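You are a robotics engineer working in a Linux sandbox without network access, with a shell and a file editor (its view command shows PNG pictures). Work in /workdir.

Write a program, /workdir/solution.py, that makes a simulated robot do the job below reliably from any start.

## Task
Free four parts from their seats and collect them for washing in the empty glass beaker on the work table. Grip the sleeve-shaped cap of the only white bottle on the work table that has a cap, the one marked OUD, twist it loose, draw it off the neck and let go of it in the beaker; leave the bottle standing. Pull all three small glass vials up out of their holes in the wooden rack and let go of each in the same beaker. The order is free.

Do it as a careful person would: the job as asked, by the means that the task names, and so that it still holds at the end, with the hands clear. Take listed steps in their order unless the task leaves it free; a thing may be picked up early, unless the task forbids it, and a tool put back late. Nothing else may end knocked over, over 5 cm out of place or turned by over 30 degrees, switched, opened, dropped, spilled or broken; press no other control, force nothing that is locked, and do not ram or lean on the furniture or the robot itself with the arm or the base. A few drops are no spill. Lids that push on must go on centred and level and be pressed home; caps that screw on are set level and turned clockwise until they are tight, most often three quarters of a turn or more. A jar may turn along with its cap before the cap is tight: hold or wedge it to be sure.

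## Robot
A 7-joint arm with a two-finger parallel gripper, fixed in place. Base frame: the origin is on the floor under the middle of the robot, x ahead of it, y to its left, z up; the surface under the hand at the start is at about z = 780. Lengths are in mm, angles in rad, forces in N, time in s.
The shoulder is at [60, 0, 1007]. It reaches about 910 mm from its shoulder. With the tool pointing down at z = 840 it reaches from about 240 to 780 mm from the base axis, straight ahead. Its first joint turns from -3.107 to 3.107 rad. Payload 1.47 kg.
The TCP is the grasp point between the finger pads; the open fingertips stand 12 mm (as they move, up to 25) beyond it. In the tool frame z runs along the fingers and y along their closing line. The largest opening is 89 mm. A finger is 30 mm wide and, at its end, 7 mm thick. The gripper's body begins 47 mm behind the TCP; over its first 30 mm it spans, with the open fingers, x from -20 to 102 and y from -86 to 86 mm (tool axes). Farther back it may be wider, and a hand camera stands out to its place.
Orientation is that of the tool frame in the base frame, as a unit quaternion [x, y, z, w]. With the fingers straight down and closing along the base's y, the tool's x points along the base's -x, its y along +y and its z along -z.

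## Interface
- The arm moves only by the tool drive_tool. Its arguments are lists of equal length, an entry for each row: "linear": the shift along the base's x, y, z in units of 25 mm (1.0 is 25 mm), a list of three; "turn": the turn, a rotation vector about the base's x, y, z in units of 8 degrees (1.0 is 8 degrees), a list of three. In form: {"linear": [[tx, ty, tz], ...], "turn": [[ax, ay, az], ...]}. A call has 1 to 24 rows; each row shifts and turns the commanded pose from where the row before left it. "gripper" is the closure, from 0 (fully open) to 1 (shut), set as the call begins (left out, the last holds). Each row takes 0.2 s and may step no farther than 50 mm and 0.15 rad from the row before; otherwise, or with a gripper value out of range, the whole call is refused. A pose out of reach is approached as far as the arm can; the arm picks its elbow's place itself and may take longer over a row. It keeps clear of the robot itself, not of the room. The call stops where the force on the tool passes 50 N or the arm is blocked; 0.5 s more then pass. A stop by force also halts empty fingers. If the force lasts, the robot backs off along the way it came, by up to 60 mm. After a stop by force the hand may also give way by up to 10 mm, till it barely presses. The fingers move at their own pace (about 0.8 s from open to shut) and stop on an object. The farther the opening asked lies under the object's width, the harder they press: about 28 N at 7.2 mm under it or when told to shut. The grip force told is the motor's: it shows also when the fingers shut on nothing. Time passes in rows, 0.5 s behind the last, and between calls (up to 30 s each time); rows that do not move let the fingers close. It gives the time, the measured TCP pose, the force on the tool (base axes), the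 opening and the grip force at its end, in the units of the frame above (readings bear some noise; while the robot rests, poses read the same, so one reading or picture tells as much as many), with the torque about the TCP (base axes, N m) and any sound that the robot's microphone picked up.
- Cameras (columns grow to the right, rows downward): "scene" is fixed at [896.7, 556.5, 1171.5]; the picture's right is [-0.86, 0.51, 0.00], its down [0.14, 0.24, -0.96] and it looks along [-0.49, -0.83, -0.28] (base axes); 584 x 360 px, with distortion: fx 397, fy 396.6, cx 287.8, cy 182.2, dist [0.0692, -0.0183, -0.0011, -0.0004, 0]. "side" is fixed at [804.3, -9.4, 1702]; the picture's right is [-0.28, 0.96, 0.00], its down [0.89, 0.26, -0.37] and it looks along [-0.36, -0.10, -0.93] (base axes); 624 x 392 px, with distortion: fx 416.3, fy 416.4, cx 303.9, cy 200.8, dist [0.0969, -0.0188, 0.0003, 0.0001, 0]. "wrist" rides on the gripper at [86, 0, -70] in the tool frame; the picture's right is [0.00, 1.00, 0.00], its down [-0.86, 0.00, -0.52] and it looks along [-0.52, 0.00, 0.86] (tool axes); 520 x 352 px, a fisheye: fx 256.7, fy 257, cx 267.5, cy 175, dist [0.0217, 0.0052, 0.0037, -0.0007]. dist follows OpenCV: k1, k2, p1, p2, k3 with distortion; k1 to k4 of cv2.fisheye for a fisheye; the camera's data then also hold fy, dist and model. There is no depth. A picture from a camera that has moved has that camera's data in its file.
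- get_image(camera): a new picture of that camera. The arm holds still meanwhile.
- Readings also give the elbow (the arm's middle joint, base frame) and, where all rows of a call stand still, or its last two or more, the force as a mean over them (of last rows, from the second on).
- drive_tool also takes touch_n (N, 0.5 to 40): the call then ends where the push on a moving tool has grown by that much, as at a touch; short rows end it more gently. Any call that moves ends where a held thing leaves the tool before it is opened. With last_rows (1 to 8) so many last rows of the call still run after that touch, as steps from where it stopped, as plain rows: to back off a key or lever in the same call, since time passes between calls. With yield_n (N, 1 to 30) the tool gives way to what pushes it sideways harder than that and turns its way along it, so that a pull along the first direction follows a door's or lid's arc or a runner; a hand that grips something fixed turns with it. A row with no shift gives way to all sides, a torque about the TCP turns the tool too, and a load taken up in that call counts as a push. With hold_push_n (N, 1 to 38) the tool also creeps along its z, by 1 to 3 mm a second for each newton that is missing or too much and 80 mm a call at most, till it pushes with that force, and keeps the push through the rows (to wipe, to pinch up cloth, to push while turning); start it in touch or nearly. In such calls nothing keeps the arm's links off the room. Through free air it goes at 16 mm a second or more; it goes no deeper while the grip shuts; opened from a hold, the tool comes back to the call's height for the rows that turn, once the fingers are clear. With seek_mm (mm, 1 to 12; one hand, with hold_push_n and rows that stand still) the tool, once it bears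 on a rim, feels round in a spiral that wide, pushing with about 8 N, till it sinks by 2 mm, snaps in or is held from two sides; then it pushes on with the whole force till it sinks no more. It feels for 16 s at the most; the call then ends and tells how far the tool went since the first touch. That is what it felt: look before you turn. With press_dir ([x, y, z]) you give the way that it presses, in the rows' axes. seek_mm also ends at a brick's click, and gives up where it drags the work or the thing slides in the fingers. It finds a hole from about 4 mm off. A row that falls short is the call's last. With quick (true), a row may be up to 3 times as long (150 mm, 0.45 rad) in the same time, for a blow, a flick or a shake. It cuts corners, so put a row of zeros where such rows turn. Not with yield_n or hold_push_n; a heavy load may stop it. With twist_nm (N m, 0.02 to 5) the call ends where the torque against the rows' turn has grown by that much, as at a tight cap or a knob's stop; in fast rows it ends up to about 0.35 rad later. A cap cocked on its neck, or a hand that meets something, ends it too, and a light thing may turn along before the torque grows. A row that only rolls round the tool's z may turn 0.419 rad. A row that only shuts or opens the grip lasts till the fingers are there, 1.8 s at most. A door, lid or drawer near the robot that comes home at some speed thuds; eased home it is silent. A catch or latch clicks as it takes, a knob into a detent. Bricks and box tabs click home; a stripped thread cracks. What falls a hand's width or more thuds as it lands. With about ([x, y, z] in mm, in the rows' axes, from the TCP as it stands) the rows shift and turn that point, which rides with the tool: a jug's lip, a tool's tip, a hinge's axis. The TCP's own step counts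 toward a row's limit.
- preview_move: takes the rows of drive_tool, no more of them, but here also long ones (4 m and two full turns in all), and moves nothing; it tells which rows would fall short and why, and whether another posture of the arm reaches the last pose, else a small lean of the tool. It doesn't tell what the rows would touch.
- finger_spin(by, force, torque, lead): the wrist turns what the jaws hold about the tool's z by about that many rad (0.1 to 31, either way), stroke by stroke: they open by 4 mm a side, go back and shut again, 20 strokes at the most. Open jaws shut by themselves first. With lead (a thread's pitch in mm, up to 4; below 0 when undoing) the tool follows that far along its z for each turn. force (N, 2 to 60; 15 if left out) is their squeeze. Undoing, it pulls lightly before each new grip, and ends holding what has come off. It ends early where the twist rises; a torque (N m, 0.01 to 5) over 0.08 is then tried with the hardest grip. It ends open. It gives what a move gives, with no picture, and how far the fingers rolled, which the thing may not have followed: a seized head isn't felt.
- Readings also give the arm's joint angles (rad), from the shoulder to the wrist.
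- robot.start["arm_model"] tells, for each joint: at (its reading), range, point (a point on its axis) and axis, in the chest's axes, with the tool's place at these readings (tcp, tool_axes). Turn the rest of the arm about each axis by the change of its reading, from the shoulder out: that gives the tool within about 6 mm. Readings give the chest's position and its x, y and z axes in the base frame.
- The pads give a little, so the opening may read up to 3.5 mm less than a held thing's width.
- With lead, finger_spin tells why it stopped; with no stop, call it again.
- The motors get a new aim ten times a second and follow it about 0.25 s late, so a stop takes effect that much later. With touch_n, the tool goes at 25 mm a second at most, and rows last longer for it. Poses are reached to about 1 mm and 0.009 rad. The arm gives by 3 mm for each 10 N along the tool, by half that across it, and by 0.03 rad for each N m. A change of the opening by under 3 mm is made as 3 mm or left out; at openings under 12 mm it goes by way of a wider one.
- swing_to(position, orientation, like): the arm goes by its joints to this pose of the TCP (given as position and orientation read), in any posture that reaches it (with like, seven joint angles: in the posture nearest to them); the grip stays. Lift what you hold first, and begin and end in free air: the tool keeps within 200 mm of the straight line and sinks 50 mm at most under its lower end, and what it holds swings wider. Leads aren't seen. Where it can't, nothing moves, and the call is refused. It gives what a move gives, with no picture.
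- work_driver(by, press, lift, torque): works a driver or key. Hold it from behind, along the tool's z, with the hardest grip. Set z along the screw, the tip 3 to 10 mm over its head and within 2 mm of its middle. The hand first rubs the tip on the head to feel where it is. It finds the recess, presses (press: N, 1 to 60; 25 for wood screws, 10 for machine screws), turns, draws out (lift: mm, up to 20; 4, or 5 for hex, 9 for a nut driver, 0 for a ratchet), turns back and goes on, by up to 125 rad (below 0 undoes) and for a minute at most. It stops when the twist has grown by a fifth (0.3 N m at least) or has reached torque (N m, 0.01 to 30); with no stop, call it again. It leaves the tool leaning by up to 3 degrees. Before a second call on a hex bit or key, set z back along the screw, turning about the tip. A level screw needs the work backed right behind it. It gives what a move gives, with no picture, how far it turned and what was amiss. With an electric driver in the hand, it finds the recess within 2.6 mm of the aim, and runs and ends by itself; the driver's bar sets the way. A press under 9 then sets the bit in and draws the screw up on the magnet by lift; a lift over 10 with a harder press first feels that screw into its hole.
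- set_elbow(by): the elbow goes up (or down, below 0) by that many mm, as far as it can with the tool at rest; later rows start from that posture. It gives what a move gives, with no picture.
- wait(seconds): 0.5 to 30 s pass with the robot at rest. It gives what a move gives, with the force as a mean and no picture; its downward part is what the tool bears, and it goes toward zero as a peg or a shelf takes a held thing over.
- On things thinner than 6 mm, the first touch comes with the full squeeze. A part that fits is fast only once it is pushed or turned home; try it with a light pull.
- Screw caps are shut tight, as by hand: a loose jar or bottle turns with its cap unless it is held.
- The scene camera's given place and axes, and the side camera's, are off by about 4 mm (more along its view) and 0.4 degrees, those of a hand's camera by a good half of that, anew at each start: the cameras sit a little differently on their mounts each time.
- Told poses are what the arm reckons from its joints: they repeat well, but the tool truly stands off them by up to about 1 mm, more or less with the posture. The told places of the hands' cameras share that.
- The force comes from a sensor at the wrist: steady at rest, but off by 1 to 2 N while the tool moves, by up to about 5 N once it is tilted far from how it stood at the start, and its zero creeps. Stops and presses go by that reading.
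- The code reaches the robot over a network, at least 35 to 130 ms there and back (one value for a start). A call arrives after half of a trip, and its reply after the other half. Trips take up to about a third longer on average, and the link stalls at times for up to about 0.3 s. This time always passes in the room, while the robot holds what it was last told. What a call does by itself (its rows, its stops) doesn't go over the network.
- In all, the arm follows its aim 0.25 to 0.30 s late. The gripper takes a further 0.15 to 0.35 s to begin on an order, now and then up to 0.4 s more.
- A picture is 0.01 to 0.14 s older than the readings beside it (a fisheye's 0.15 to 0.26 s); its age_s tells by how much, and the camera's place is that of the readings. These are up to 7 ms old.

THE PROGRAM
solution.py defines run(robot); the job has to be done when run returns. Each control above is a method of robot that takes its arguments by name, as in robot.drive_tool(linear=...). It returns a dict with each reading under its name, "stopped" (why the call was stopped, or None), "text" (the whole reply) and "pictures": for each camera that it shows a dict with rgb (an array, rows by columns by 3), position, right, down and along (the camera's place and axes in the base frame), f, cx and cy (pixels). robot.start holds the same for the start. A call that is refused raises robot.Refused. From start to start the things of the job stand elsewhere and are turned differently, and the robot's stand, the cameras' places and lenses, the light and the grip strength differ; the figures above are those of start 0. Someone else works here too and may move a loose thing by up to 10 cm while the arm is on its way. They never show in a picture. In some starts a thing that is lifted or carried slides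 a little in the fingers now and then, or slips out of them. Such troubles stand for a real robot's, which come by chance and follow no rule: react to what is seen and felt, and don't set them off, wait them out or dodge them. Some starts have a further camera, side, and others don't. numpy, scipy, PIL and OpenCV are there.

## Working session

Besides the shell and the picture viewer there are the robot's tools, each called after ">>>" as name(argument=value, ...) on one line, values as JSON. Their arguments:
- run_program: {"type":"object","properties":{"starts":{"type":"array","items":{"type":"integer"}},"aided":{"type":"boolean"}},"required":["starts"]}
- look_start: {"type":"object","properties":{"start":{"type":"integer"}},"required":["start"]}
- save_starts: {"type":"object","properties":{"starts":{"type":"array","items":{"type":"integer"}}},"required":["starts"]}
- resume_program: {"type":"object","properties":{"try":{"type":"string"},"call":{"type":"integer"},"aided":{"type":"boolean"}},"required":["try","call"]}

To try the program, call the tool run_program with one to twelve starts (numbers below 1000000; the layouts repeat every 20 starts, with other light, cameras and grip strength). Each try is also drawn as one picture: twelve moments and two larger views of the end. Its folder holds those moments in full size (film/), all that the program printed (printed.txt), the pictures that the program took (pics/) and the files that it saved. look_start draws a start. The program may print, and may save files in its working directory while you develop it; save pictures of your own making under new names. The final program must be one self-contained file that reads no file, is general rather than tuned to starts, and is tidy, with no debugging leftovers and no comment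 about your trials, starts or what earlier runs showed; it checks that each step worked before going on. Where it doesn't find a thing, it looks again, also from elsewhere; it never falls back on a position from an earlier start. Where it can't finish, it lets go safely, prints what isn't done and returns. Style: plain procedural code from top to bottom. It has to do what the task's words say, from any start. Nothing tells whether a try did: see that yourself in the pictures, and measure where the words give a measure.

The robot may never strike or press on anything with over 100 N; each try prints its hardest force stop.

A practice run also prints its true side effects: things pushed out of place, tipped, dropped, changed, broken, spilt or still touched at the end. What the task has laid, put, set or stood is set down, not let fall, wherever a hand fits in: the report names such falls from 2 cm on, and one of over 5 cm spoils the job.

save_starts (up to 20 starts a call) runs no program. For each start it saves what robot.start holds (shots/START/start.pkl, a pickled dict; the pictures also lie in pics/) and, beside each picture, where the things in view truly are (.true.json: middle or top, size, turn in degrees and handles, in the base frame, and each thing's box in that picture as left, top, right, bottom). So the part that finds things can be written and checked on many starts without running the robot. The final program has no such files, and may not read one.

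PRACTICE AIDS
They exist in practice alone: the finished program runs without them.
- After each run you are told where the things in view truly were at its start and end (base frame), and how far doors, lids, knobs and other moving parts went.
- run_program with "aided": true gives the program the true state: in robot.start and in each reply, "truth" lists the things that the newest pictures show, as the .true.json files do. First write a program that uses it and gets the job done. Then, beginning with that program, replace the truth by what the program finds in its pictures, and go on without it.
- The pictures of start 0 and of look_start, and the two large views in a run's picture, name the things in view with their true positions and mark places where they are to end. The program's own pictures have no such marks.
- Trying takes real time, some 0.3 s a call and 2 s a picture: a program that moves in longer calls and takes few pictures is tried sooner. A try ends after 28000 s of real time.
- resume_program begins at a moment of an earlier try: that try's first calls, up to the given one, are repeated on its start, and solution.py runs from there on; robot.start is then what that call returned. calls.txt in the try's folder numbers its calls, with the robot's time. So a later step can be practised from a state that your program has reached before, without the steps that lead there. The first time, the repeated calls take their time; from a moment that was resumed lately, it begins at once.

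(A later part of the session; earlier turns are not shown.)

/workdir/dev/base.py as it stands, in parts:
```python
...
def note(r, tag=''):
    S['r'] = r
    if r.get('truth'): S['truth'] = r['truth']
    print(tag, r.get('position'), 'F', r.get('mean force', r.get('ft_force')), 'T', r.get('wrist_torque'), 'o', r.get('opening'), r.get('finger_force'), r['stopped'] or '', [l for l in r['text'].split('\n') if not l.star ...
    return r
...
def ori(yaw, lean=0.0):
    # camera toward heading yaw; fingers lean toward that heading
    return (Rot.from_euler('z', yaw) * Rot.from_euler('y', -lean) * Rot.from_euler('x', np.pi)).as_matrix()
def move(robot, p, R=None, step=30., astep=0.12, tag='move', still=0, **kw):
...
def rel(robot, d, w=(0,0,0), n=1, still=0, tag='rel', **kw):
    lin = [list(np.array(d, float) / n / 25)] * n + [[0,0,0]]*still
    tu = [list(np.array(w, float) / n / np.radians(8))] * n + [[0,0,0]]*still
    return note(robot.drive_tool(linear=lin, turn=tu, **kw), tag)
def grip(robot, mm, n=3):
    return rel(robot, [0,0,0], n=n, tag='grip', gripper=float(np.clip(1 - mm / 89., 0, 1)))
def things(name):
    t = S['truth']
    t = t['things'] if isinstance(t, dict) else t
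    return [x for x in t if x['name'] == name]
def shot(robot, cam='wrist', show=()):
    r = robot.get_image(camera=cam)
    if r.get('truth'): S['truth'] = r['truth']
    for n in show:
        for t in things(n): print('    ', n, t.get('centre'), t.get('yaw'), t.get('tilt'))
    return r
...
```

```bash
cd /workdir; head -24 runs/008_start0/printed.txt
```

```text
 [577.6, -232.6, 941.0] F [-2.93, 1.12, 35.66] T [0.13, -0.03, -0.06] o 25.5 28.2  
rel [577.8, -232.3, 941.0] F [0.96, -2.49, 14.63] T [-0.05, -0.33, -0.04] o 25.5 27.6  
      cap ([578.0, -232.0, 923.0], -47.0, 0) bottle ([578.0, -232.0, 853.0], -92.0, 0)
rel [577.8, -231.6, 941.5] F [1.31, -2.14, 14.55] T [0.18, -0.3, -0.04] o 25.5 28.4  
      cap ([578.0, -231.0, 923.0], 10.0, 1) bottle ([578.0, -232.0, 853.0], -92.0, 0)
rel [578.2, -231.7, 941.9] F [1.09, -1.92, 15.34] T [0.28, -0.05, -0.03] o 25.5 27.8  
      cap ([578.0, -231.0, 924.0], 68.0, 1) bottle ([578.0, -232.0, 853.0], -92.0, 0)
rel [578.6, -231.0, 942.0] F [0.73, -0.56, 2.34] T [0.12, -0.23, -0.03] o 25.5 28.3  
      cap ([578.0, -231.0, 924.0], 68.0, 1) bottle ([578.0, -231.0, 853.0], -92.0, 1)
grip [577.6, -231.5, 940.0] F [-0.13, -0.28, 0.36] T [0.05, -0.08, 0.0] o 39.9 0.0  
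rel [578.0, -231.1, 940.5] F [-0.25, 0.03, -0.18] T [0.01, -0.09, 0.0] o 39.9 0.1  
      cap ([578.0, -232.0, 924.0], 68.0, 0) bottle ([578.0, -232.0, 853.0], -92.0, 0)
move [577.2, -232.0, 940.6] F [-0.5, 0.2, -0.3] T [-0.02, -0.08, -0.01] o 39.9 0.1  
      cap ([578.0, -232.0, 924.0], 68.0, 0) bottle ([578.0, -232.0, 853.0], -92.0, 0)
grip [577.3, -232.0, 940.6] F [-0.06, -0.24, -0.33] T [0.01, -0.04, 0.0] o 25.5 28.2  
      cap ([577.0, -232.0, 924.0], 68.0, 0) bottle ([578.0, -232.0, 853.0], -92.0, 0)
rel [576.7, -232.1, 940.6] F [2.13, -0.22, 14.95] T [0.17, 0.15, -0.01] o 25.5 28.1  
      cap ([577.0, -232.0, 924.0], 68.0, 1) bottle ([577.0, -232.0, 853.0], -92.0, 0)
rel [576.8, -232.2, 941.0] F [1.17, 0.23, 14.9] T [0.1, 0.16, -0.02] o 25.5 28.4  
      cap ([577.0, -232.0, 924.0], 113.0, 1) bottle ([577.0, -232.0, 853.0], -92.0, 0)
rel [577.1, -231.8, 941.3] F [1.91, -0.56, 13.84] T [0.03, 0.05, -0.02] o 25.5 28.2  
      cap ([577.0, -231.0, 925.0], 158.0, 1) bottle ([577.0, -231.0, 853.0], -92.0, 0)
rel [577.6, -231.6, 941.5] F [1.23, 1.16, 15.19] T [0.09, 0.13, -0.04] o 25.5 28.0  
      cap ([577.0, -232.0, 925.0], -157.0, 0) bottle ([577.0, -232.0, 853.0], -92.0, 0)
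```

```bash
cd /workdir; sed -n 25,37p runs/008_start0/printed.txt
```

```text
rel [577.7, -231.1, 941.9] F [0.58, 0.81, 14.98] T [0.04, 0.08, -0.05] o 25.5 27.3  
      cap ([577.0, -232.0, 925.0], -112.0, 0) bottle ([577.0, -231.0, 853.0], -92.0, 0)
rel [577.2, -230.7, 942.1] F [0.27, 2.16, 14.78] T [0.03, 0.04, -0.02] o 25.5 27.8  
      cap ([577.0, -231.0, 925.0], -67.0, 1) bottle ([577.0, -232.0, 853.0], -92.0, 0)
rel [577.1, -230.6, 942.2] F [0.38, -0.16, 14.51] T [0.14, 0.07, -0.01] o 25.5 27.8  
      cap ([577.0, -231.0, 925.0], -22.0, 1) bottle ([577.0, -232.0, 853.0], -92.0, 0)
rel [577.1, -231.6, 942.0] F [-0.07, 0.37, 2.0] T [0.04, -0.02, 0.0] o 25.5 27.9  
      cap ([577.0, -232.0, 925.0], -22.0, 0) bottle ([577.0, -232.0, 853.0], -92.0, 0)
LIFT [577.4, -231.4, 946.5] F [0.13, 0.44, -0.27] T [0.03, 0.02, -0.01] o 25.5 27.9  
      cap ([577.0, -232.0, 930.0], -22.0, 0) bottle ([577.0, -232.0, 853.0], -92.0, 0)
rel [577.8, -231.7, 941.8] F [-1.32, 0.98, 2.47] T [0.0, 0.0, 0.0] o 25.5 27.5  
      cap ([578.0, -232.0, 925.0], -22.0, 0) bottle ([577.0, -232.0, 853.0], -92.0, 0)
grip [577.8, -231.7, 941.1] F [-0.66, 0.11, 0.34] T [0.06, -0.06, 0.01] o 39.5 0.0  
```

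```bash
cd /workdir; tail -1 runs/008_start0/calls.txt
cat dev/base.py > solution.py; cat >> solution.py <<'E'
def show(*names):
    for n in names:
        print('     ', n, [(t['centre'], t['yaw'], t['tilt']) for t in things(n)])
def run(robot):
    note(robot.start)
    move(robot, [578,-232,953], ori(0), astep=0.14)
    grip(robot, 0)
    move(robot, [578,-232,990], step=5)
    shot(robot)
    move(robot, [632,-55,990])
    shot(robot)
    move(robot, [632,-55,930])
    shot(robot)
    move(robot, [632,-55,890], step=5, touch_n=3)
    r = move(robot, [632,-55,835], step=3, touch_n=3); print(r['text'])
    shot(robot); shot(robot,'scene'); show('bottle cap', 'lab beaker')
    rel(robot, [0,0,5], n=2)
    grip(robot, 31); show('bottle cap', 'lab beaker')
    shot(robot)
    move(robot, [632,-55,950], step=10); show('bottle cap', 'lab beaker')
    shot(robot)
    move(robot, [675,50,950], gripper=1-30/89)
    shot(robot)
    move(robot, [675,50,870])
    shot(robot)
    move(robot, [675,50,836], step=8)
    shot(robot)
    grip(robot, 0)
    shot(robot)
    for i in range(5):
        rel(robot, [0,0,4], n=2, still=2); show('glass vial', 'vial rack')
    move(robot, [675,50,950])
    shot(robot)
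    move(robot, [632,-55,950])
    move(robot, [632,-55,890], step=5, touch_n=3)
    r = move(robot, [632,-55,835], step=3, touch_n=3)
    shot(robot); shot(robot,'scene'); show('glass vial', 'lab beaker', 'bottle cap')
    rel(robot, [0,0,4], n=2)
    grip(robot, 18); show('glass vial', 'lab beaker')
    move(robot, [632,-55,950], step=10)
    shot(robot)
E
```

```text
54 88.1 s drive_tool
```

>>> resume_program(try="008_start0", call=54, aided=true)

```text
start 0: the program ran to its end; ended at 138 s after 41 calls; force stops 0; side effects: none; picture: runs/009_start0/film.png
truly, at the start (base frame, mm): perfume stock bottle middle [578.0, -232.0, 853.0], turned -93.0 degrees; beaker top [632.0, -55.0, 784.0], turned -150.0 degrees; glass vial middle [675.0, 50.0, 804.0], turned 90.0 degrees; glass vial middle [753.0, 50.0, 804.0], turned 90.0 degrees; glass vial middle [727.0, 50.0, 804.0], turned 90.0 degrees; lab beaker middle [634.0, -54.0, 827.0], turned -150.0 degrees; bottle cap middle [578.0, -232.0, 922.0], turned -93.0 degrees; vial rack middle [740.0, 50.0, 790.0], turned 0.0 degrees
truly, at the end (base frame, mm): perfume stock bottle middle [577.0, -230.0, 853.0], turned -92.0 degrees; beaker top [632.0, -55.0, 784.0], turned -150.0 degrees; glass vial middle [633.0, -56.0, 827.0], turned 90.0 degrees; glass vial middle [753.0, 50.0, 804.0], turned 90.0 degrees; glass vial middle [727.0, 50.0, 804.0], turned 90.0 degrees; lab beaker middle [633.0, -54.0, 827.0], turned -150.0 degrees; bottle cap middle [637.0, -66.0, 797.0], turned -108.0 degrees; vial rack middle [740.0, 50.0, 790.0], turned 0.0 degrees; vial stopper middle [995.0, -164.0, 785.0], turned -127.0 degrees; vial stopper middle [994.0, -171.0, 794.0], turned -130.0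 degrees; vial stopper middle [1000.0, -162.0, 788.0], turned -173.0 degrees; vial stopper middle [994.0, -166.0, 789.0], turned -145.0 degrees; vial stopper middle [995.0, -175.0, 788.0], turned -4.0 degrees; vial stopper middle [1013.0, -162.0, 788.0], turned -118.0 degrees; vial stopper middle [1005.0, -154.0, 794.0], turned -103.0 degrees; vial stopper middle [1002.0, -170.0, 791.0], turned -58.0 degrees
 F [-0.64, -0.22, 0.0] T [0.02, -0.12, -0.01] o 11.9 28.0  
      glass vial [([675.0, 50.0, 808.0], 90.0, 0), ([753.0, 50.0, 804.0], 90.0, 0), ([727.0, 50.0, 804.0], 90.0, 0)]
      vial rack [([740.0, 50.0, 790.0], 0.0, 0)]
rel [675.0, 50.1, 844.0] F [-0.24, -0.05, -0.4] T [0.03, -0.03, -0.01] o 11.9 27.8  
      glass vial [([675.0, 50.0, 812.0], 90.0, 0), ([753.0, 50.0, 804.0], 90.0, 0), ([727.0, 50.0, 804.0], 90.0, 0)]
      vial rack [([740.0, 50.0, 790.0], 0.0, 0)]
rel [674.9, 50.1, 848.1] F [-0.33, 0.18, 0.02] T [0.02, -0.05, 0.0] o 11.9 28.6  
      glass vial [([674.0, 50.0, 817.0], 90.0, 0), ([753.0, 50.0, 804.0], 90.0, 0), ([727.0, 50.0, 804.0], 90.0, 0)]
      vial rack [([740.0, 50.0, 790.0], 0.0, 0)]
rel [675.5, 50.6, 851.7] F [-0.22, -0.09, 0.01] T [0.02, -0.04, 0.0] o 11.9 27.9  
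      glass vial [([675.0, 50.0, 820.0], 90.0, 0), ([753.0, 50.0, 804.0], 90.0, 0), ([727.0, 50.0, 804.0], 90.0, 0)]
      vial rack [([740.0, 50.0, 790.0], 0.0, 0)]
rel [675.4, 50.6, 856.0] F [-0.25, -0.02, -0.1] T [0.03, -0.06, -0.01] o 11.9 27.9  
      glass vial [([675.0, 50.0, 825.0], 90.0, 0), ([753.0, 50.0, 804.0], 90.0, 0), ([727.0, 50.0, 804.0], 90.0, 0)]
      vial rack [([740.0, 50.0, 790.0], 0.0, 0)]
move [674.5, 49.1, 949.4] F [0.1, 0.2, -0.2] T [-0.01, 0.02, -0.02] o 11.9 28.4  
move [632.0, -53.9, 949.8] F [0.0, -0.1, -0.4] T [0.04, -0.01, 0.0] o 11.9 27.7  
move [632.1, -55.6, 889.8] F [-0.1, 0.2, 0.1] T [-0.02, -0.01, 0.0] o 11.9 27.8  
move [633.2, -55.8, 858.7] F [-0.5, -0.5, 0.3] T [0.05, -0.03, 0.0] o 11.9 27.9 stopped in row 14: the force on the tool changed by as much as was asked; the commanded pose now lies on the row's line, as far along as the tool got ["stopped in row 14: the force on the tool changed by as much as was asked; the commanded pose now lies on the row's line, as far along as the tool got"]
      glass vial [([633.0, -56.0, 827.0], 90.0, 0), ([753.0, 50.0, 804.0], 90.0, 0), ([727.0, 50.0, 804.0], 90.0, 0)]
      lab beaker [([633.0, -54.0, 827.0], -150.0, 0)]
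      bottle cap [([637.0, -66.0, 797.0], -108.0, 0)]
rel [633.0, -55.6, 862.1] F [-0.5, 0.2, -0.2] T [-0.01, -0.07, 0.0] o 11.9 27.5  
grip [633.0, -55.6, 862.2] F [-0.48, 0.26, -0.2] T [-0.03, -0.06, 0.0] o 17.8 0.0  
      glass vial [([633.0, -56.0, 827.0], 90.0, 0), ([753.0, 50.0, 804.0], 90.0, 0), ([727.0, 50.0, 804.0], 90.0, 0)]
      lab beaker [([633.0, -54.0, 827.0], -150.0, 0)]
move [631.3, -55.3, 951.0] F [-0.4, -0.1, 0.0] T [0.02, -0.06, 0.0] o 17.8 0.0
```

```bash
cd /workdir; head -34 runs/009_start0/printed.txt; cat > dev/mont.py <<'E'
import cv2,numpy as np,sys,glob
# usage: mont.py out cols scale files...
out,cols,sc=sys.argv[1],int(sys.argv[2]),float(sys.argv[3])
ims=[]
for f in sys.argv[4:]:
    im=cv2.imread(f)
    if ims and im.shape!=ims[0].shape: im=cv2.resize(im,ims[0].shape[1::-1])
    cv2.putText(im,f.split('/')[1][:13]+' '+f.split('/')[-1][:3],(40,14),0,0.45,(0,0,255),1); ims.append(im)
while len(ims)%cols: ims.append(np.zeros_like(ims[0]))
m=np.vstack([np.hstack(ims[i:i+cols]) for i in range(0,len(ims),cols)])
cv2.imwrite(out,cv2.resize(m,None,fx=sc,fy=sc,interpolation=cv2.INTER_CUBIC if sc>1 else cv2.INTER_AREA))
E
python3 dev/mont.py pics/a.png 3 1 $(ls runs/009_start0/pics/*_wrist.png | tail -13) $(ls runs/009_start0/pics/*_scene.png | tail -2)
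```

```text
 [578.4, -232.3, 940.8] F [-0.19, 0.21, 0.0] T [-0.01, -0.03, 0.01] o 39.5 0.1  
move [578.2, -231.6, 953.7] F [-0.5, 0.1, 0.1] T [0.0, -0.07, -0.01] o 39.5 0.2  
grip [578.3, -231.6, 953.8] F [-0.39, 0.3, -0.02] T [0.03, -0.03, -0.01] o 24.5 27.9  
move [578.2, -232.6, 989.9] F [-0.2, 0.0, -0.3] T [0.01, -0.03, -0.01] o 24.5 27.7  
move [632.1, -54.6, 989.6] F [-0.4, -0.5, 0.6] T [0.07, -0.07, 0.0] o 24.5 27.6  
move [631.7, -55.3, 930.4] F [-0.6, -0.1, 0.2] T [0.01, -0.08, 0.01] o 24.5 28.2  
move [632.0, -54.9, 889.5] F [-0.4, 0.0, -0.1] T [0.01, -0.06, 0.0] o 24.5 27.8  
move [632.0, -54.7, 854.8] F [-0.4, -0.3, 0.5] T [0.05, -0.03, 0.01] o 24.5 28.1 stopped in row 14: the force on the tool changed by as much as was asked; the commanded pose now lies on the row's line, as far along as the tool got ["stopped in row 14: the force on the tool changed by as much as was asked; the commanded pose now lies on the row's line, as far along as the tool got"]
time_s: 105.1
position: [632.0, -54.7, 854.8]
orientation: [1.0, 0.002, 0.001, 0.0]
ft_force: [-0.4, -0.3, 0.5]
wrist_torque: [0.05, -0.03, 0.01]
opening: 24.5
finger_force: 28.1
joint angles: [0.442, 0.555, -0.639, 1.738, 0.389, 0.976, -0.349]
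elbow: [244.9, 52.9, 1234.2]
joints allow a turn about the tool's z of: [3.665, -2.967]
chest position: [0.1, 0.0, 1006.8]
chest axes: [[1.0, 0.0, 0.0], [0.0, 1.0, 0.0], [0.0, 0.0, 1.0]]
stopped in row 14: the force on the tool changed by as much as was asked; the commanded pose now lies on the row's line, as far along as the tool got
      bottle cap [([631.0, -55.0, 826.0], -111.0, 0)]
      lab beaker [([634.0, -54.0, 827.0], -150.0, 0)]
rel [631.7, -54.7, 859.8] F [-0.5, -0.1, -0.1] T [0.02, -0.07, -0.01] o 24.5 27.6  
grip [631.8, -54.7, 859.9] F [-0.51, -0.02, -0.04] T [0.04, -0.05, 0.0] o 31.1 0.1  
      bottle cap [([637.0, -65.0, 797.0], -108.0, 0)]
      lab beaker [([633.0, -54.0, 827.0], -150.0, 0)]
move [631.6, -55.5, 949.8] F [-0.3, -0.5, -0.3] T [0.08, -0.05, 0.0] o 31.1 0.1  
      bottle cap [([637.0, -66.0, 797.0], -108.0, 0)]
      lab beaker [([633.0, -54.0, 827.0], -150.0, 0)]
move [675.2, 51.2, 950.1] F [0.0, -0.2, 0.1] T [0.07, -0.01, 0.0] o 31.1 0.1  
move [674.4, 49.1, 870.3] F [-0.7, -0.2, 0.3] T [0.05, -0.1, 0.01] o 31.1 0.1  
move [675.4, 49.9, 835.4] F [-0.3, -0.1, 0.1] T [0.03, -0.04, 0.0] o 31.1 0.1  
grip [675.3, 50.0, 835.5] F [-0.38, -0.14, 0.04] T [0.03, -0.06, -0.01] o 11.9 28.4  
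```

View /workdir/pics/a.png

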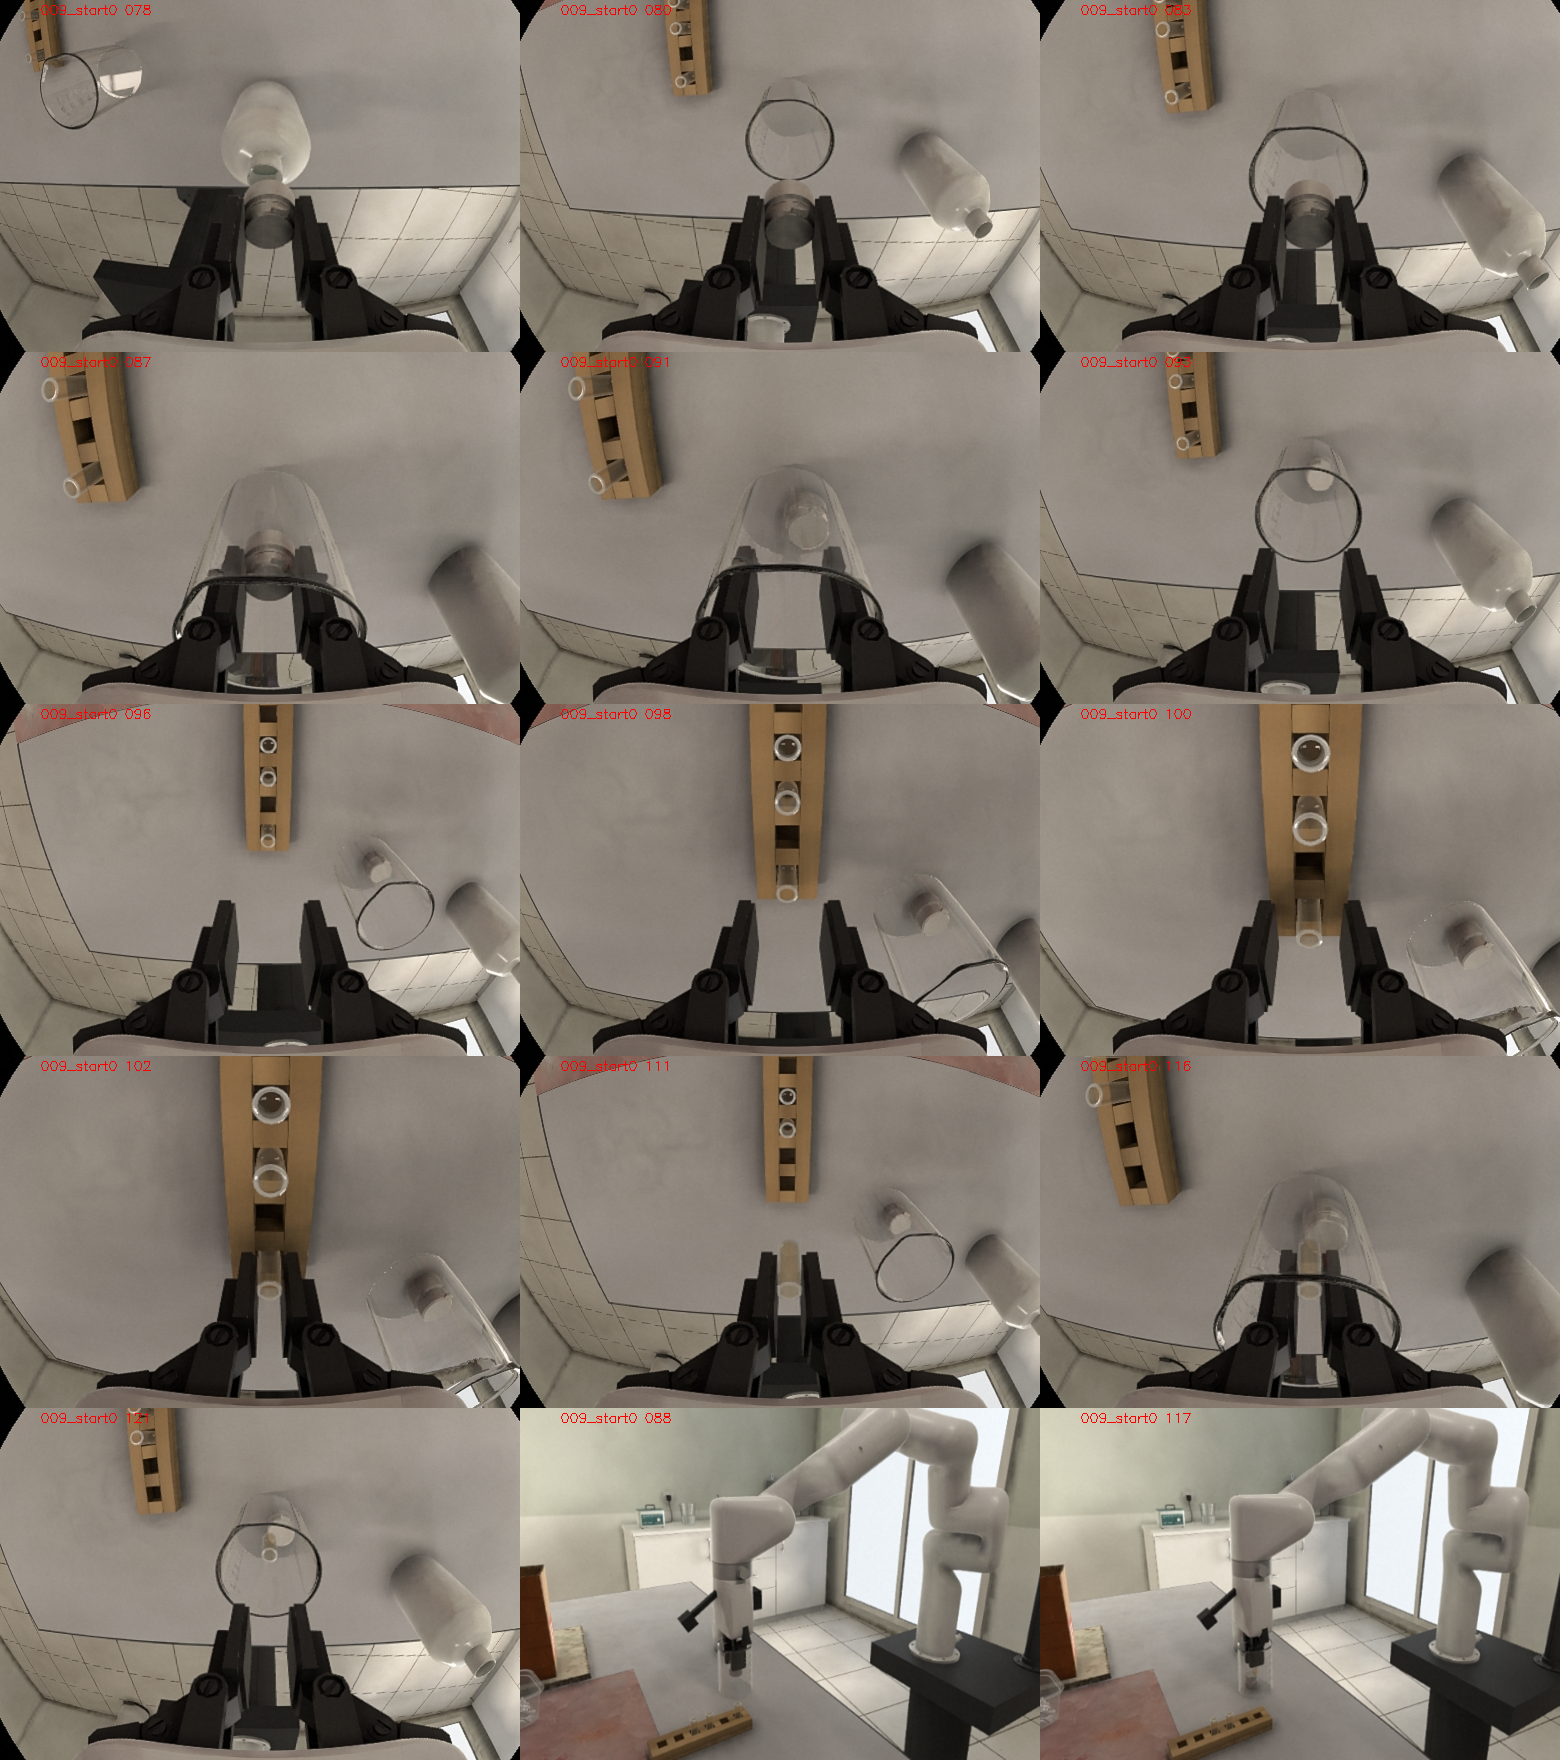

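```bash
cd /workdir; cat > dev/cam.py <<'E'
import numpy as np, cv2, json, pickle
from scipy.spatial.transform import Rotation as Rot
np.set_printoptions(precision=2, suppress=True, linewidth=160)
def load(path):
    c = json.load(open(path + '.json'))
    c = {k: (np.array(v) if isinstance(v, list) else v) for k, v in c.items()}
    c['rgb'] = cv2.imread(path + '.png')[:, :, ::-1].copy()
    return c
def project(c, P):
    d = np.asarray(P, float) - c['position']
    x, y, z = d @ c['right'], d @ c['down'], d @ c['along']
    k = c.get('dist', np.zeros(5))
    if c.get('model') == 'fisheye':
        r = np.hypot(x, y) + 1e-9; t = np.arctan2(r, z); t2 = t * t
        s = t * (1 + t2 * (k[0] + t2 * (k[1] + t2 * (k[2] + t2 * k[3])))) / r
        u, v = x * s, y * s
    else:
        x, y = x / z, y / z; r2 = x * x + y * y
        s = 1 + r2 * (k[0] + r2 * (k[1] + r2 * k[4]))
        u = x * s + 2 * k[2] * x * y + k[3] * (r2 + 2 * x * x); v = y * s + k[2] * (r2 + 2 * y * y) + 2 * k[3] * x * y
    return np.stack([c['cx'] + c['f'] * u, c['cy'] + c.get('fy', c['f']) * v], -1)
def sample(c, P, img=None):
    uv = project(c, P).astype(np.float32)
    return cv2.remap(c['rgb'] if img is None else img, uv[..., 0], uv[..., 1], cv2.INTER_CUBIC)
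E
cat > dev/g1.py <<'E'
import sys; sys.path.insert(0,'dev')
from cam import *
out=[]
for s in range(20):
    d=pickle.load(open(f'shots/{s}/start.pkl','rb'))
    R=np.array(d['arm_model']['tool_axes']).T; p=np.array(d['position'])
    c=d['pictures']['wrist']
    if s<6: print(s,(c['position']-p)@R, c['along']@R, c['f'],c['cx'],c['cy'],c['rgb'].shape)
    sc=d['pictures']['scene']; v=(sc['position']-p)@R; print(s,(v/np.linalg.norm(v)),end='; ')
def view(c,p,R,axis):
    a,z=np.meshgrid(np.arange(-130,130,0.5),np.arange(-260,50,0.5))
    P=np.zeros(a.shape+(3,)); P[...,axis]=a; P[...,2]=z
    im=sample(c,P@R.T+p)[:,:,::-1].copy()
    for g in range(-120,130,20): cv2.line(im,(int((g+130)*2),0),(int((g+130)*2),620),(0,255,0) if g else (0,0,255),1) if g%40==0 else None
    for g in range(-240,50,40): cv2.line(im,(0,int((g+260)*2)),(520,int((g+260)*2)),(0,255,0) if g else (0,0,255),1)
    return im
for s,ax in [(10,0),(2,1)]:
    d=pickle.load(open(f'shots/{s}/start.pkl','rb'))
    out.append(view(d['pictures']['scene'],np.array(d['position']),np.array(d['arm_model']['tool_axes']).T,ax))
out.append(view(load('runs/002_start0/pics/024_scene'),np.array([578.0, -231.7, 941.3]),Rot.from_quat([0.996, 0.089, -0.002, -0.001]).as_matrix(),0))
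out[-1]=view(load('runs/002_start0/pics/012_scene'),np.array([578.0, -231.7, 941.3]),Rot.from_quat([0.978, -0.211, -0.002, 0.001]).as_matrix(),0)
cv2.imwrite('pics/a.png',np.hstack(out))
E
python3 dev/g1.py
```

```text
0 [ 87.42  -0.66 -71.1 ] [-0.52 -0.    0.86] 256.7 267.5 175.0 (352, 520, 3)
0 [-0.68  0.73 -0.08]; 1 [ 86.2    1.38 -71.62] [-0.52  0.    0.86] 256.7 267.5 175.0 (352, 520, 3)
1 [-0.35  0.94  0.05]; 2 [ 84.99  -1.01 -71.32] [-0.52  0.    0.86] 256.7 267.5 175.0 (352, 520, 3)
2 [-0.85  0.53 -0.07]; 3 [ 85.54  -1.08 -71.36] [-0.52 -0.    0.86] 256.7 267.5 175.0 (352, 520, 3)
3 [-0.4   0.9  -0.19]; 4 [ 84.71  -0.63 -71.48] [-0.52 -0.    0.86] 256.7 267.5 175.0 (352, 520, 3)
4 [-0.18  0.98  0.02]; 5 [ 85.06  -1.23 -71.44] [-0.52 -0.    0.86] 256.7 267.5 175.0 (352, 520, 3)
5 [ 0.16  0.98 -0.12]; 6 [ 0.39 -0.92 -0.03]; 7 [-0.54 -0.79 -0.31]; 8 [-0.75  0.66  0.03]; 9 [ 0.01 -1.    0.02]; 10 [ 0.18 -0.98 -0.1 ]; 11 [-0.46  0.87 -0.17]; 12 [-0.51  0.85 -0.16]; 13 [ 0.85 -0.48 -0.19]; 14 [-0.86  0.49 -0.13]; 15 [ 0.25  0.96 -0.13]; 16 [ 0.28 -0.95 -0.13]; 17 [ 0.37 -0.9  -0.23]; 18 [ 0.37 -0.91 -0.19]; 19 [-0.98  0.19 -0.02]; 
```

View /workdir/pics/a.png

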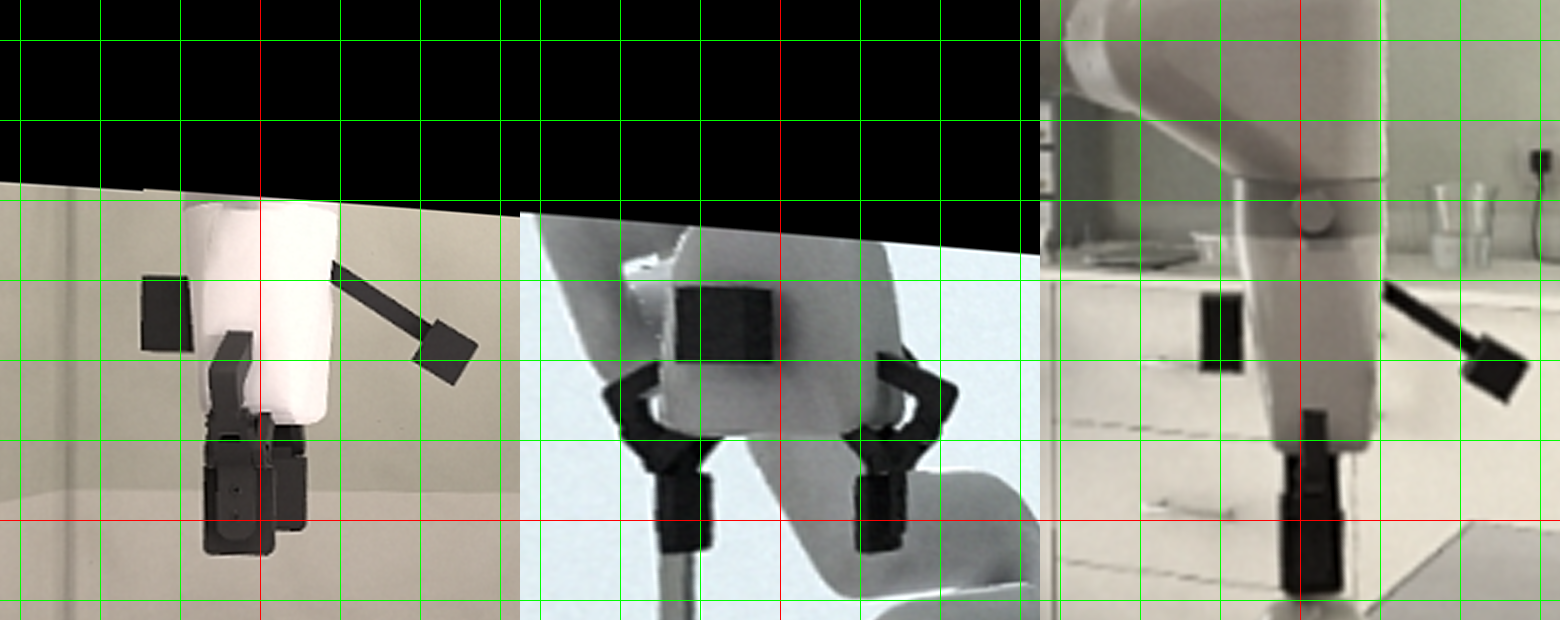

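```bash
cd /workdir; cat > dev/g2.py <<'E'
import sys; sys.path.insert(0,'dev')
from cam import *
out=[]
for s in range(20):
    d=pickle.load(open(f'shots/{s}/start.pkl','rb'))
    R=np.array(d['arm_model']['tool_axes']).T; p=np.array(d['position'])
    c=d['pictures']['wrist']
    A=np.stack([c['right'],c['down'],c['along']])@R
    N=np.array([[0,1,0],[-0.856,0,-0.517],[-0.517,0,0.856]])
    tips=np.array([[15,-44.5,12],[15,44.5,12],[-15,-44.5,12],[-15,44.5,12]])
    uv=project(c,tips@R.T+p)
    print(s,(c['position']-p)@R, np.degrees(Rot.from_matrix(A@N.T).as_rotvec()), c['f'],c['cx'],c['cy'],uv[:2].ravel(),d['opening'])
    row=[]
    for x0 in (135,350):
        im=cv2.resize(c['rgb'][200:280,x0:x0+50,::-1],None,fx=3,fy=3,interpolation=cv2.INTER_CUBIC)
        for u,v in uv: cv2.circle(im,(int((u-x0+.5)*3),int((v-200+.5)*3)),2,(0,255,0),-1)
        row.append(im)
    out.append(np.hstack(row))
cv2.imwrite('pics/a.png',np.vstack([np.hstack(out[i*5:i*5+5]) for i in range(4)]))
E
python3 dev/g2.py
```

```text
0 [ 87.42  -0.66 -71.1 ] [-0.    0.04  0.01] 256.7 267.5 175.0 [169.65 217.58 368.39 217.52] 88.9
1 [ 86.2    1.38 -71.62] [-0.02 -0.1  -0.02] 256.7 267.5 175.0 [164.64 214.72 363.88 214.84] 88.9
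2 [ 84.99  -1.01 -71.32] [ 0.02 -0.04 -0.  ] 256.7 267.5 175.0 [168.99 213.03 369.84 212.85] 88.9
3 [ 85.54  -1.08 -71.36] [-0.01  0.08  0.04] 256.7 267.5 175.0 [169.91 213.99 370.17 213.97] 88.7
4 [ 84.71  -0.63 -71.48] [-0.01  0.01 -0.04] 256.7 267.5 175.0 [168.41 212.48 369.32 212.25] 88.8
5 [ 85.06  -1.23 -71.44] [-0.03  0.03  0.05] 256.7 267.5 175.0 [169.81 213.12 370.42 213.12] 88.8
6 [ 86.69  -0.6  -71.42] [ 0.01 -0.06 -0.05] 256.7 267.5 175.0 [168.95 215.96 367.99 215.67] 88.8
7 [ 86.39   0.46 -70.92] [ 0.01 -0.1   0.03] 256.7 267.5 175.0 [166.08 215.88 366.07 216.06] 88.7
8 [ 84.58   0.89 -71.53] [0.06 0.07 0.14] 256.7 267.5 175.0 [165.4  211.43 366.36 212.08] 88.9
9 [ 86.66  -1.07 -71.45] [ 0.08  0.03 -0.05] 256.7 267.5 175.0 [170.37 215.56 369.36 215.22] 88.8
10 [ 87.01  -1.19 -70.88] [-0.   -0.05  0.04] 256.7 267.5 175.0 [169.96 217.21 369.37 217.13] 88.8
11 [ 85.67   0.86 -71.31] [-0.03  0.1   0.06] 256.7 267.5 175.0 [166.06 214.19 366.24 214.54] 88.7
12 [ 85.7   -1.04 -71.2 ] [ 0.03 -0.01 -0.14] 256.7 267.5 175.0 [169.56 214.64 369.86 213.99] 88.8
13 [ 84.38   1.13 -71.32] [0.04 0.03 0.01] 256.7 267.5 175.0 [164.57 211.67 366.   211.89] 88.8
14 [ 85.55   1.58 -71.46] [0.06 0.03 0.  ] 256.7 267.5 175.0 [164.39 213.45 364.47 213.71] 88.8
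15 [ 87.11   1.19 -71.69] [-0.01  0.   -0.03] 256.7 267.5 175.0 [166.   216.14 364.25 216.24] 88.9
16 [ 85.95   1.03 -71.26] [ 0.03  0.06 -0.01] 256.7 267.5 175.0 [165.72 214.61 365.68 214.75] 88.7
17 [ 86.37  -0.78 -70.47] [ 0.02  0.06 -0.04] 256.7 267.5 175.0 [169.09 216.67 369.7  216.42] 88.8
18 [ 84.66   0.9  -71.24] [ 0.05  0.07 -0.05] 256.7 267.5 175.0 [165.36 212.4  366.63 212.36] 88.9
19 [ 86.89  -0.97 -71.31] [ 0.06  0.   -0.03] 256.7 267.5 175.0 [170.02 216.21 368.98 215.94] 88.7
```

View /workdir/pics/a.png

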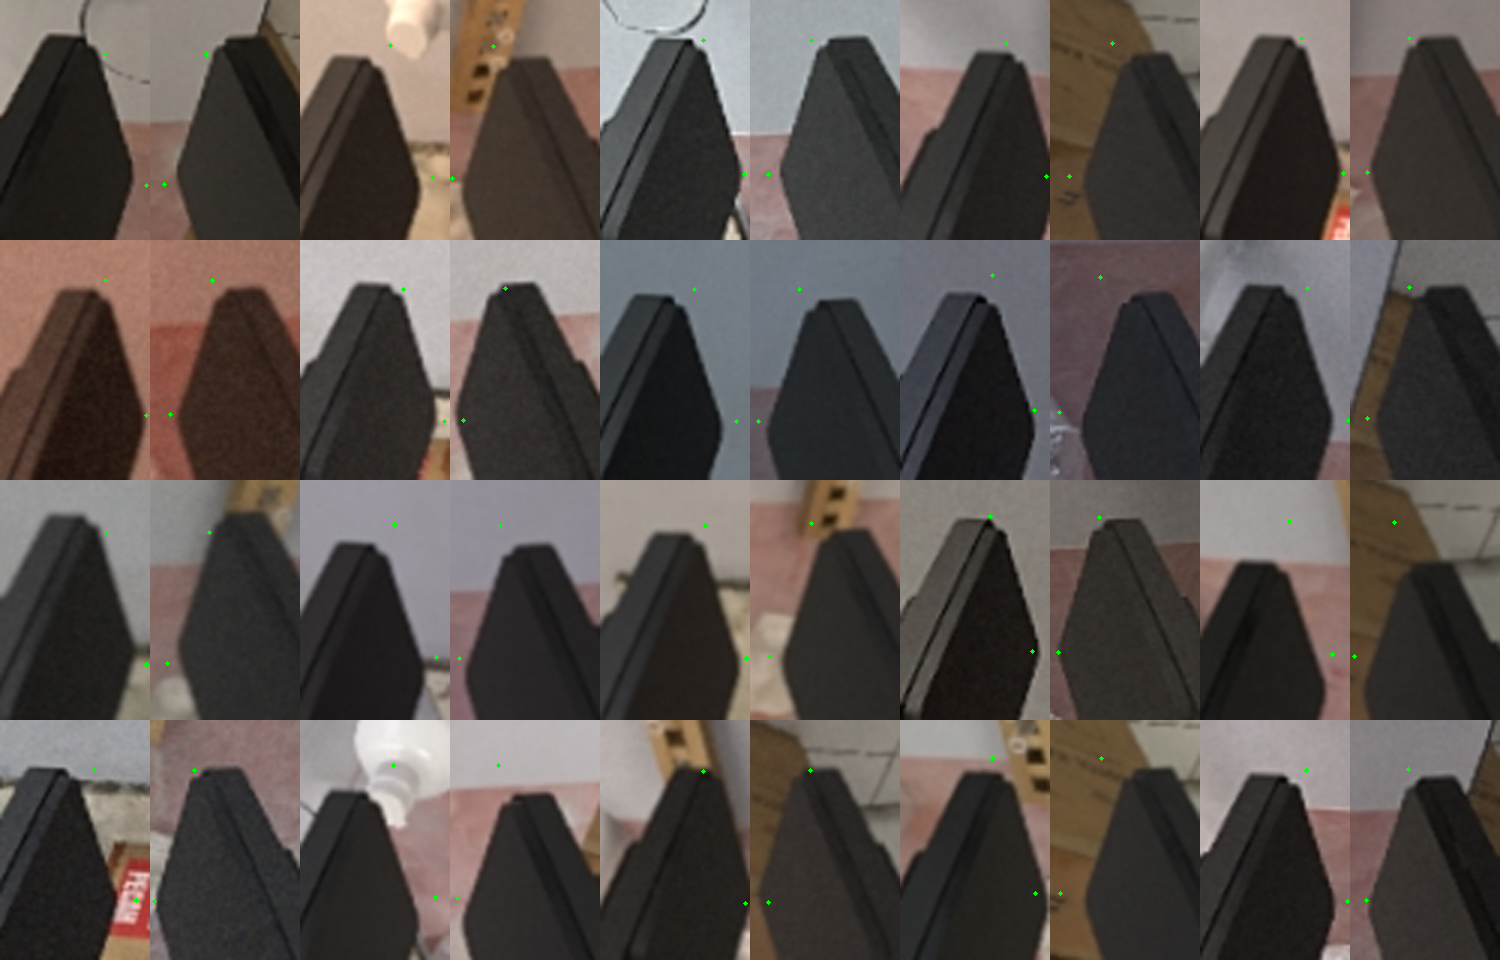

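```bash
cd /workdir; cat > dev/g3.py <<'E'
import sys; sys.path.insert(0,'dev')
from cam import *
def grid(im,x0,y0,sc,stp):
    h,w=im.shape[:2]
    for g in range(-1000,1000,stp):
        u=int((g-x0)*sc); v=int((g-y0)*sc)
        if 0<=u<w: im[:,u]=im[:,u]*0.6+np.array((0,100,0) if g else (0,0,100)); cv2.putText(im,str(g),(u,10),0,0.35,(0,255,255))
        if 0<=v<h: im[v]=im[v]*0.6+np.array((0,100,0) if g else (0,0,100)); cv2.putText(im,str(g),(0,v),0,0.35,(0,255,255))
    return im
out=[]
for f,x in [('runs/009_start0/pics/111_wrist',15),('runs/009_start0/pics/111_wrist',6)]:
    c=load(f); c['position']=np.array([85.,-0.7,-70.]); c['right']=np.array([0,1,0.]); c['down']=np.array([-.856,0,-.517]); c['along']=np.array([-.517,0,.856])
    a,z=np.meshgrid(np.arange(-5,80,0.2),np.arange(-90,70,0.2))
    im=sample(c,np.stack([a*0+x,a,z],-1))[:,:,::-1]
    im=(255*(im/255.)**0.6).astype(np.uint8).copy()
    out.append(grid(im,-5,-90,5,10))
c=load('shots/5/pics/000_scene'); b=np.array([716,281,0.])
c=load('shots/13/pics/000_scene'); b=np.array([379,-151,0.])
d=b-c['position']; print(np.degrees(np.arctan2(c['position'][2]-900,np.hypot(*d[:2])))); d[2]=0; d/=np.linalg.norm(d); e=np.array([d[1],-d[0],0])
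a,z=np.meshgrid(np.arange(-50,50,0.2),np.arange(-170,-10,0.2))
out.append(grid(sample(c,b+a[...,None]*e+(780-z)[...,None]*np.array([0,0,1]))[:,:,::-1].copy(),-50,-170,5,10))
cv2.imwrite('pics/a.png',np.hstack(out))
E
python3 dev/g3.py
```

```text
25.882359677407482
```

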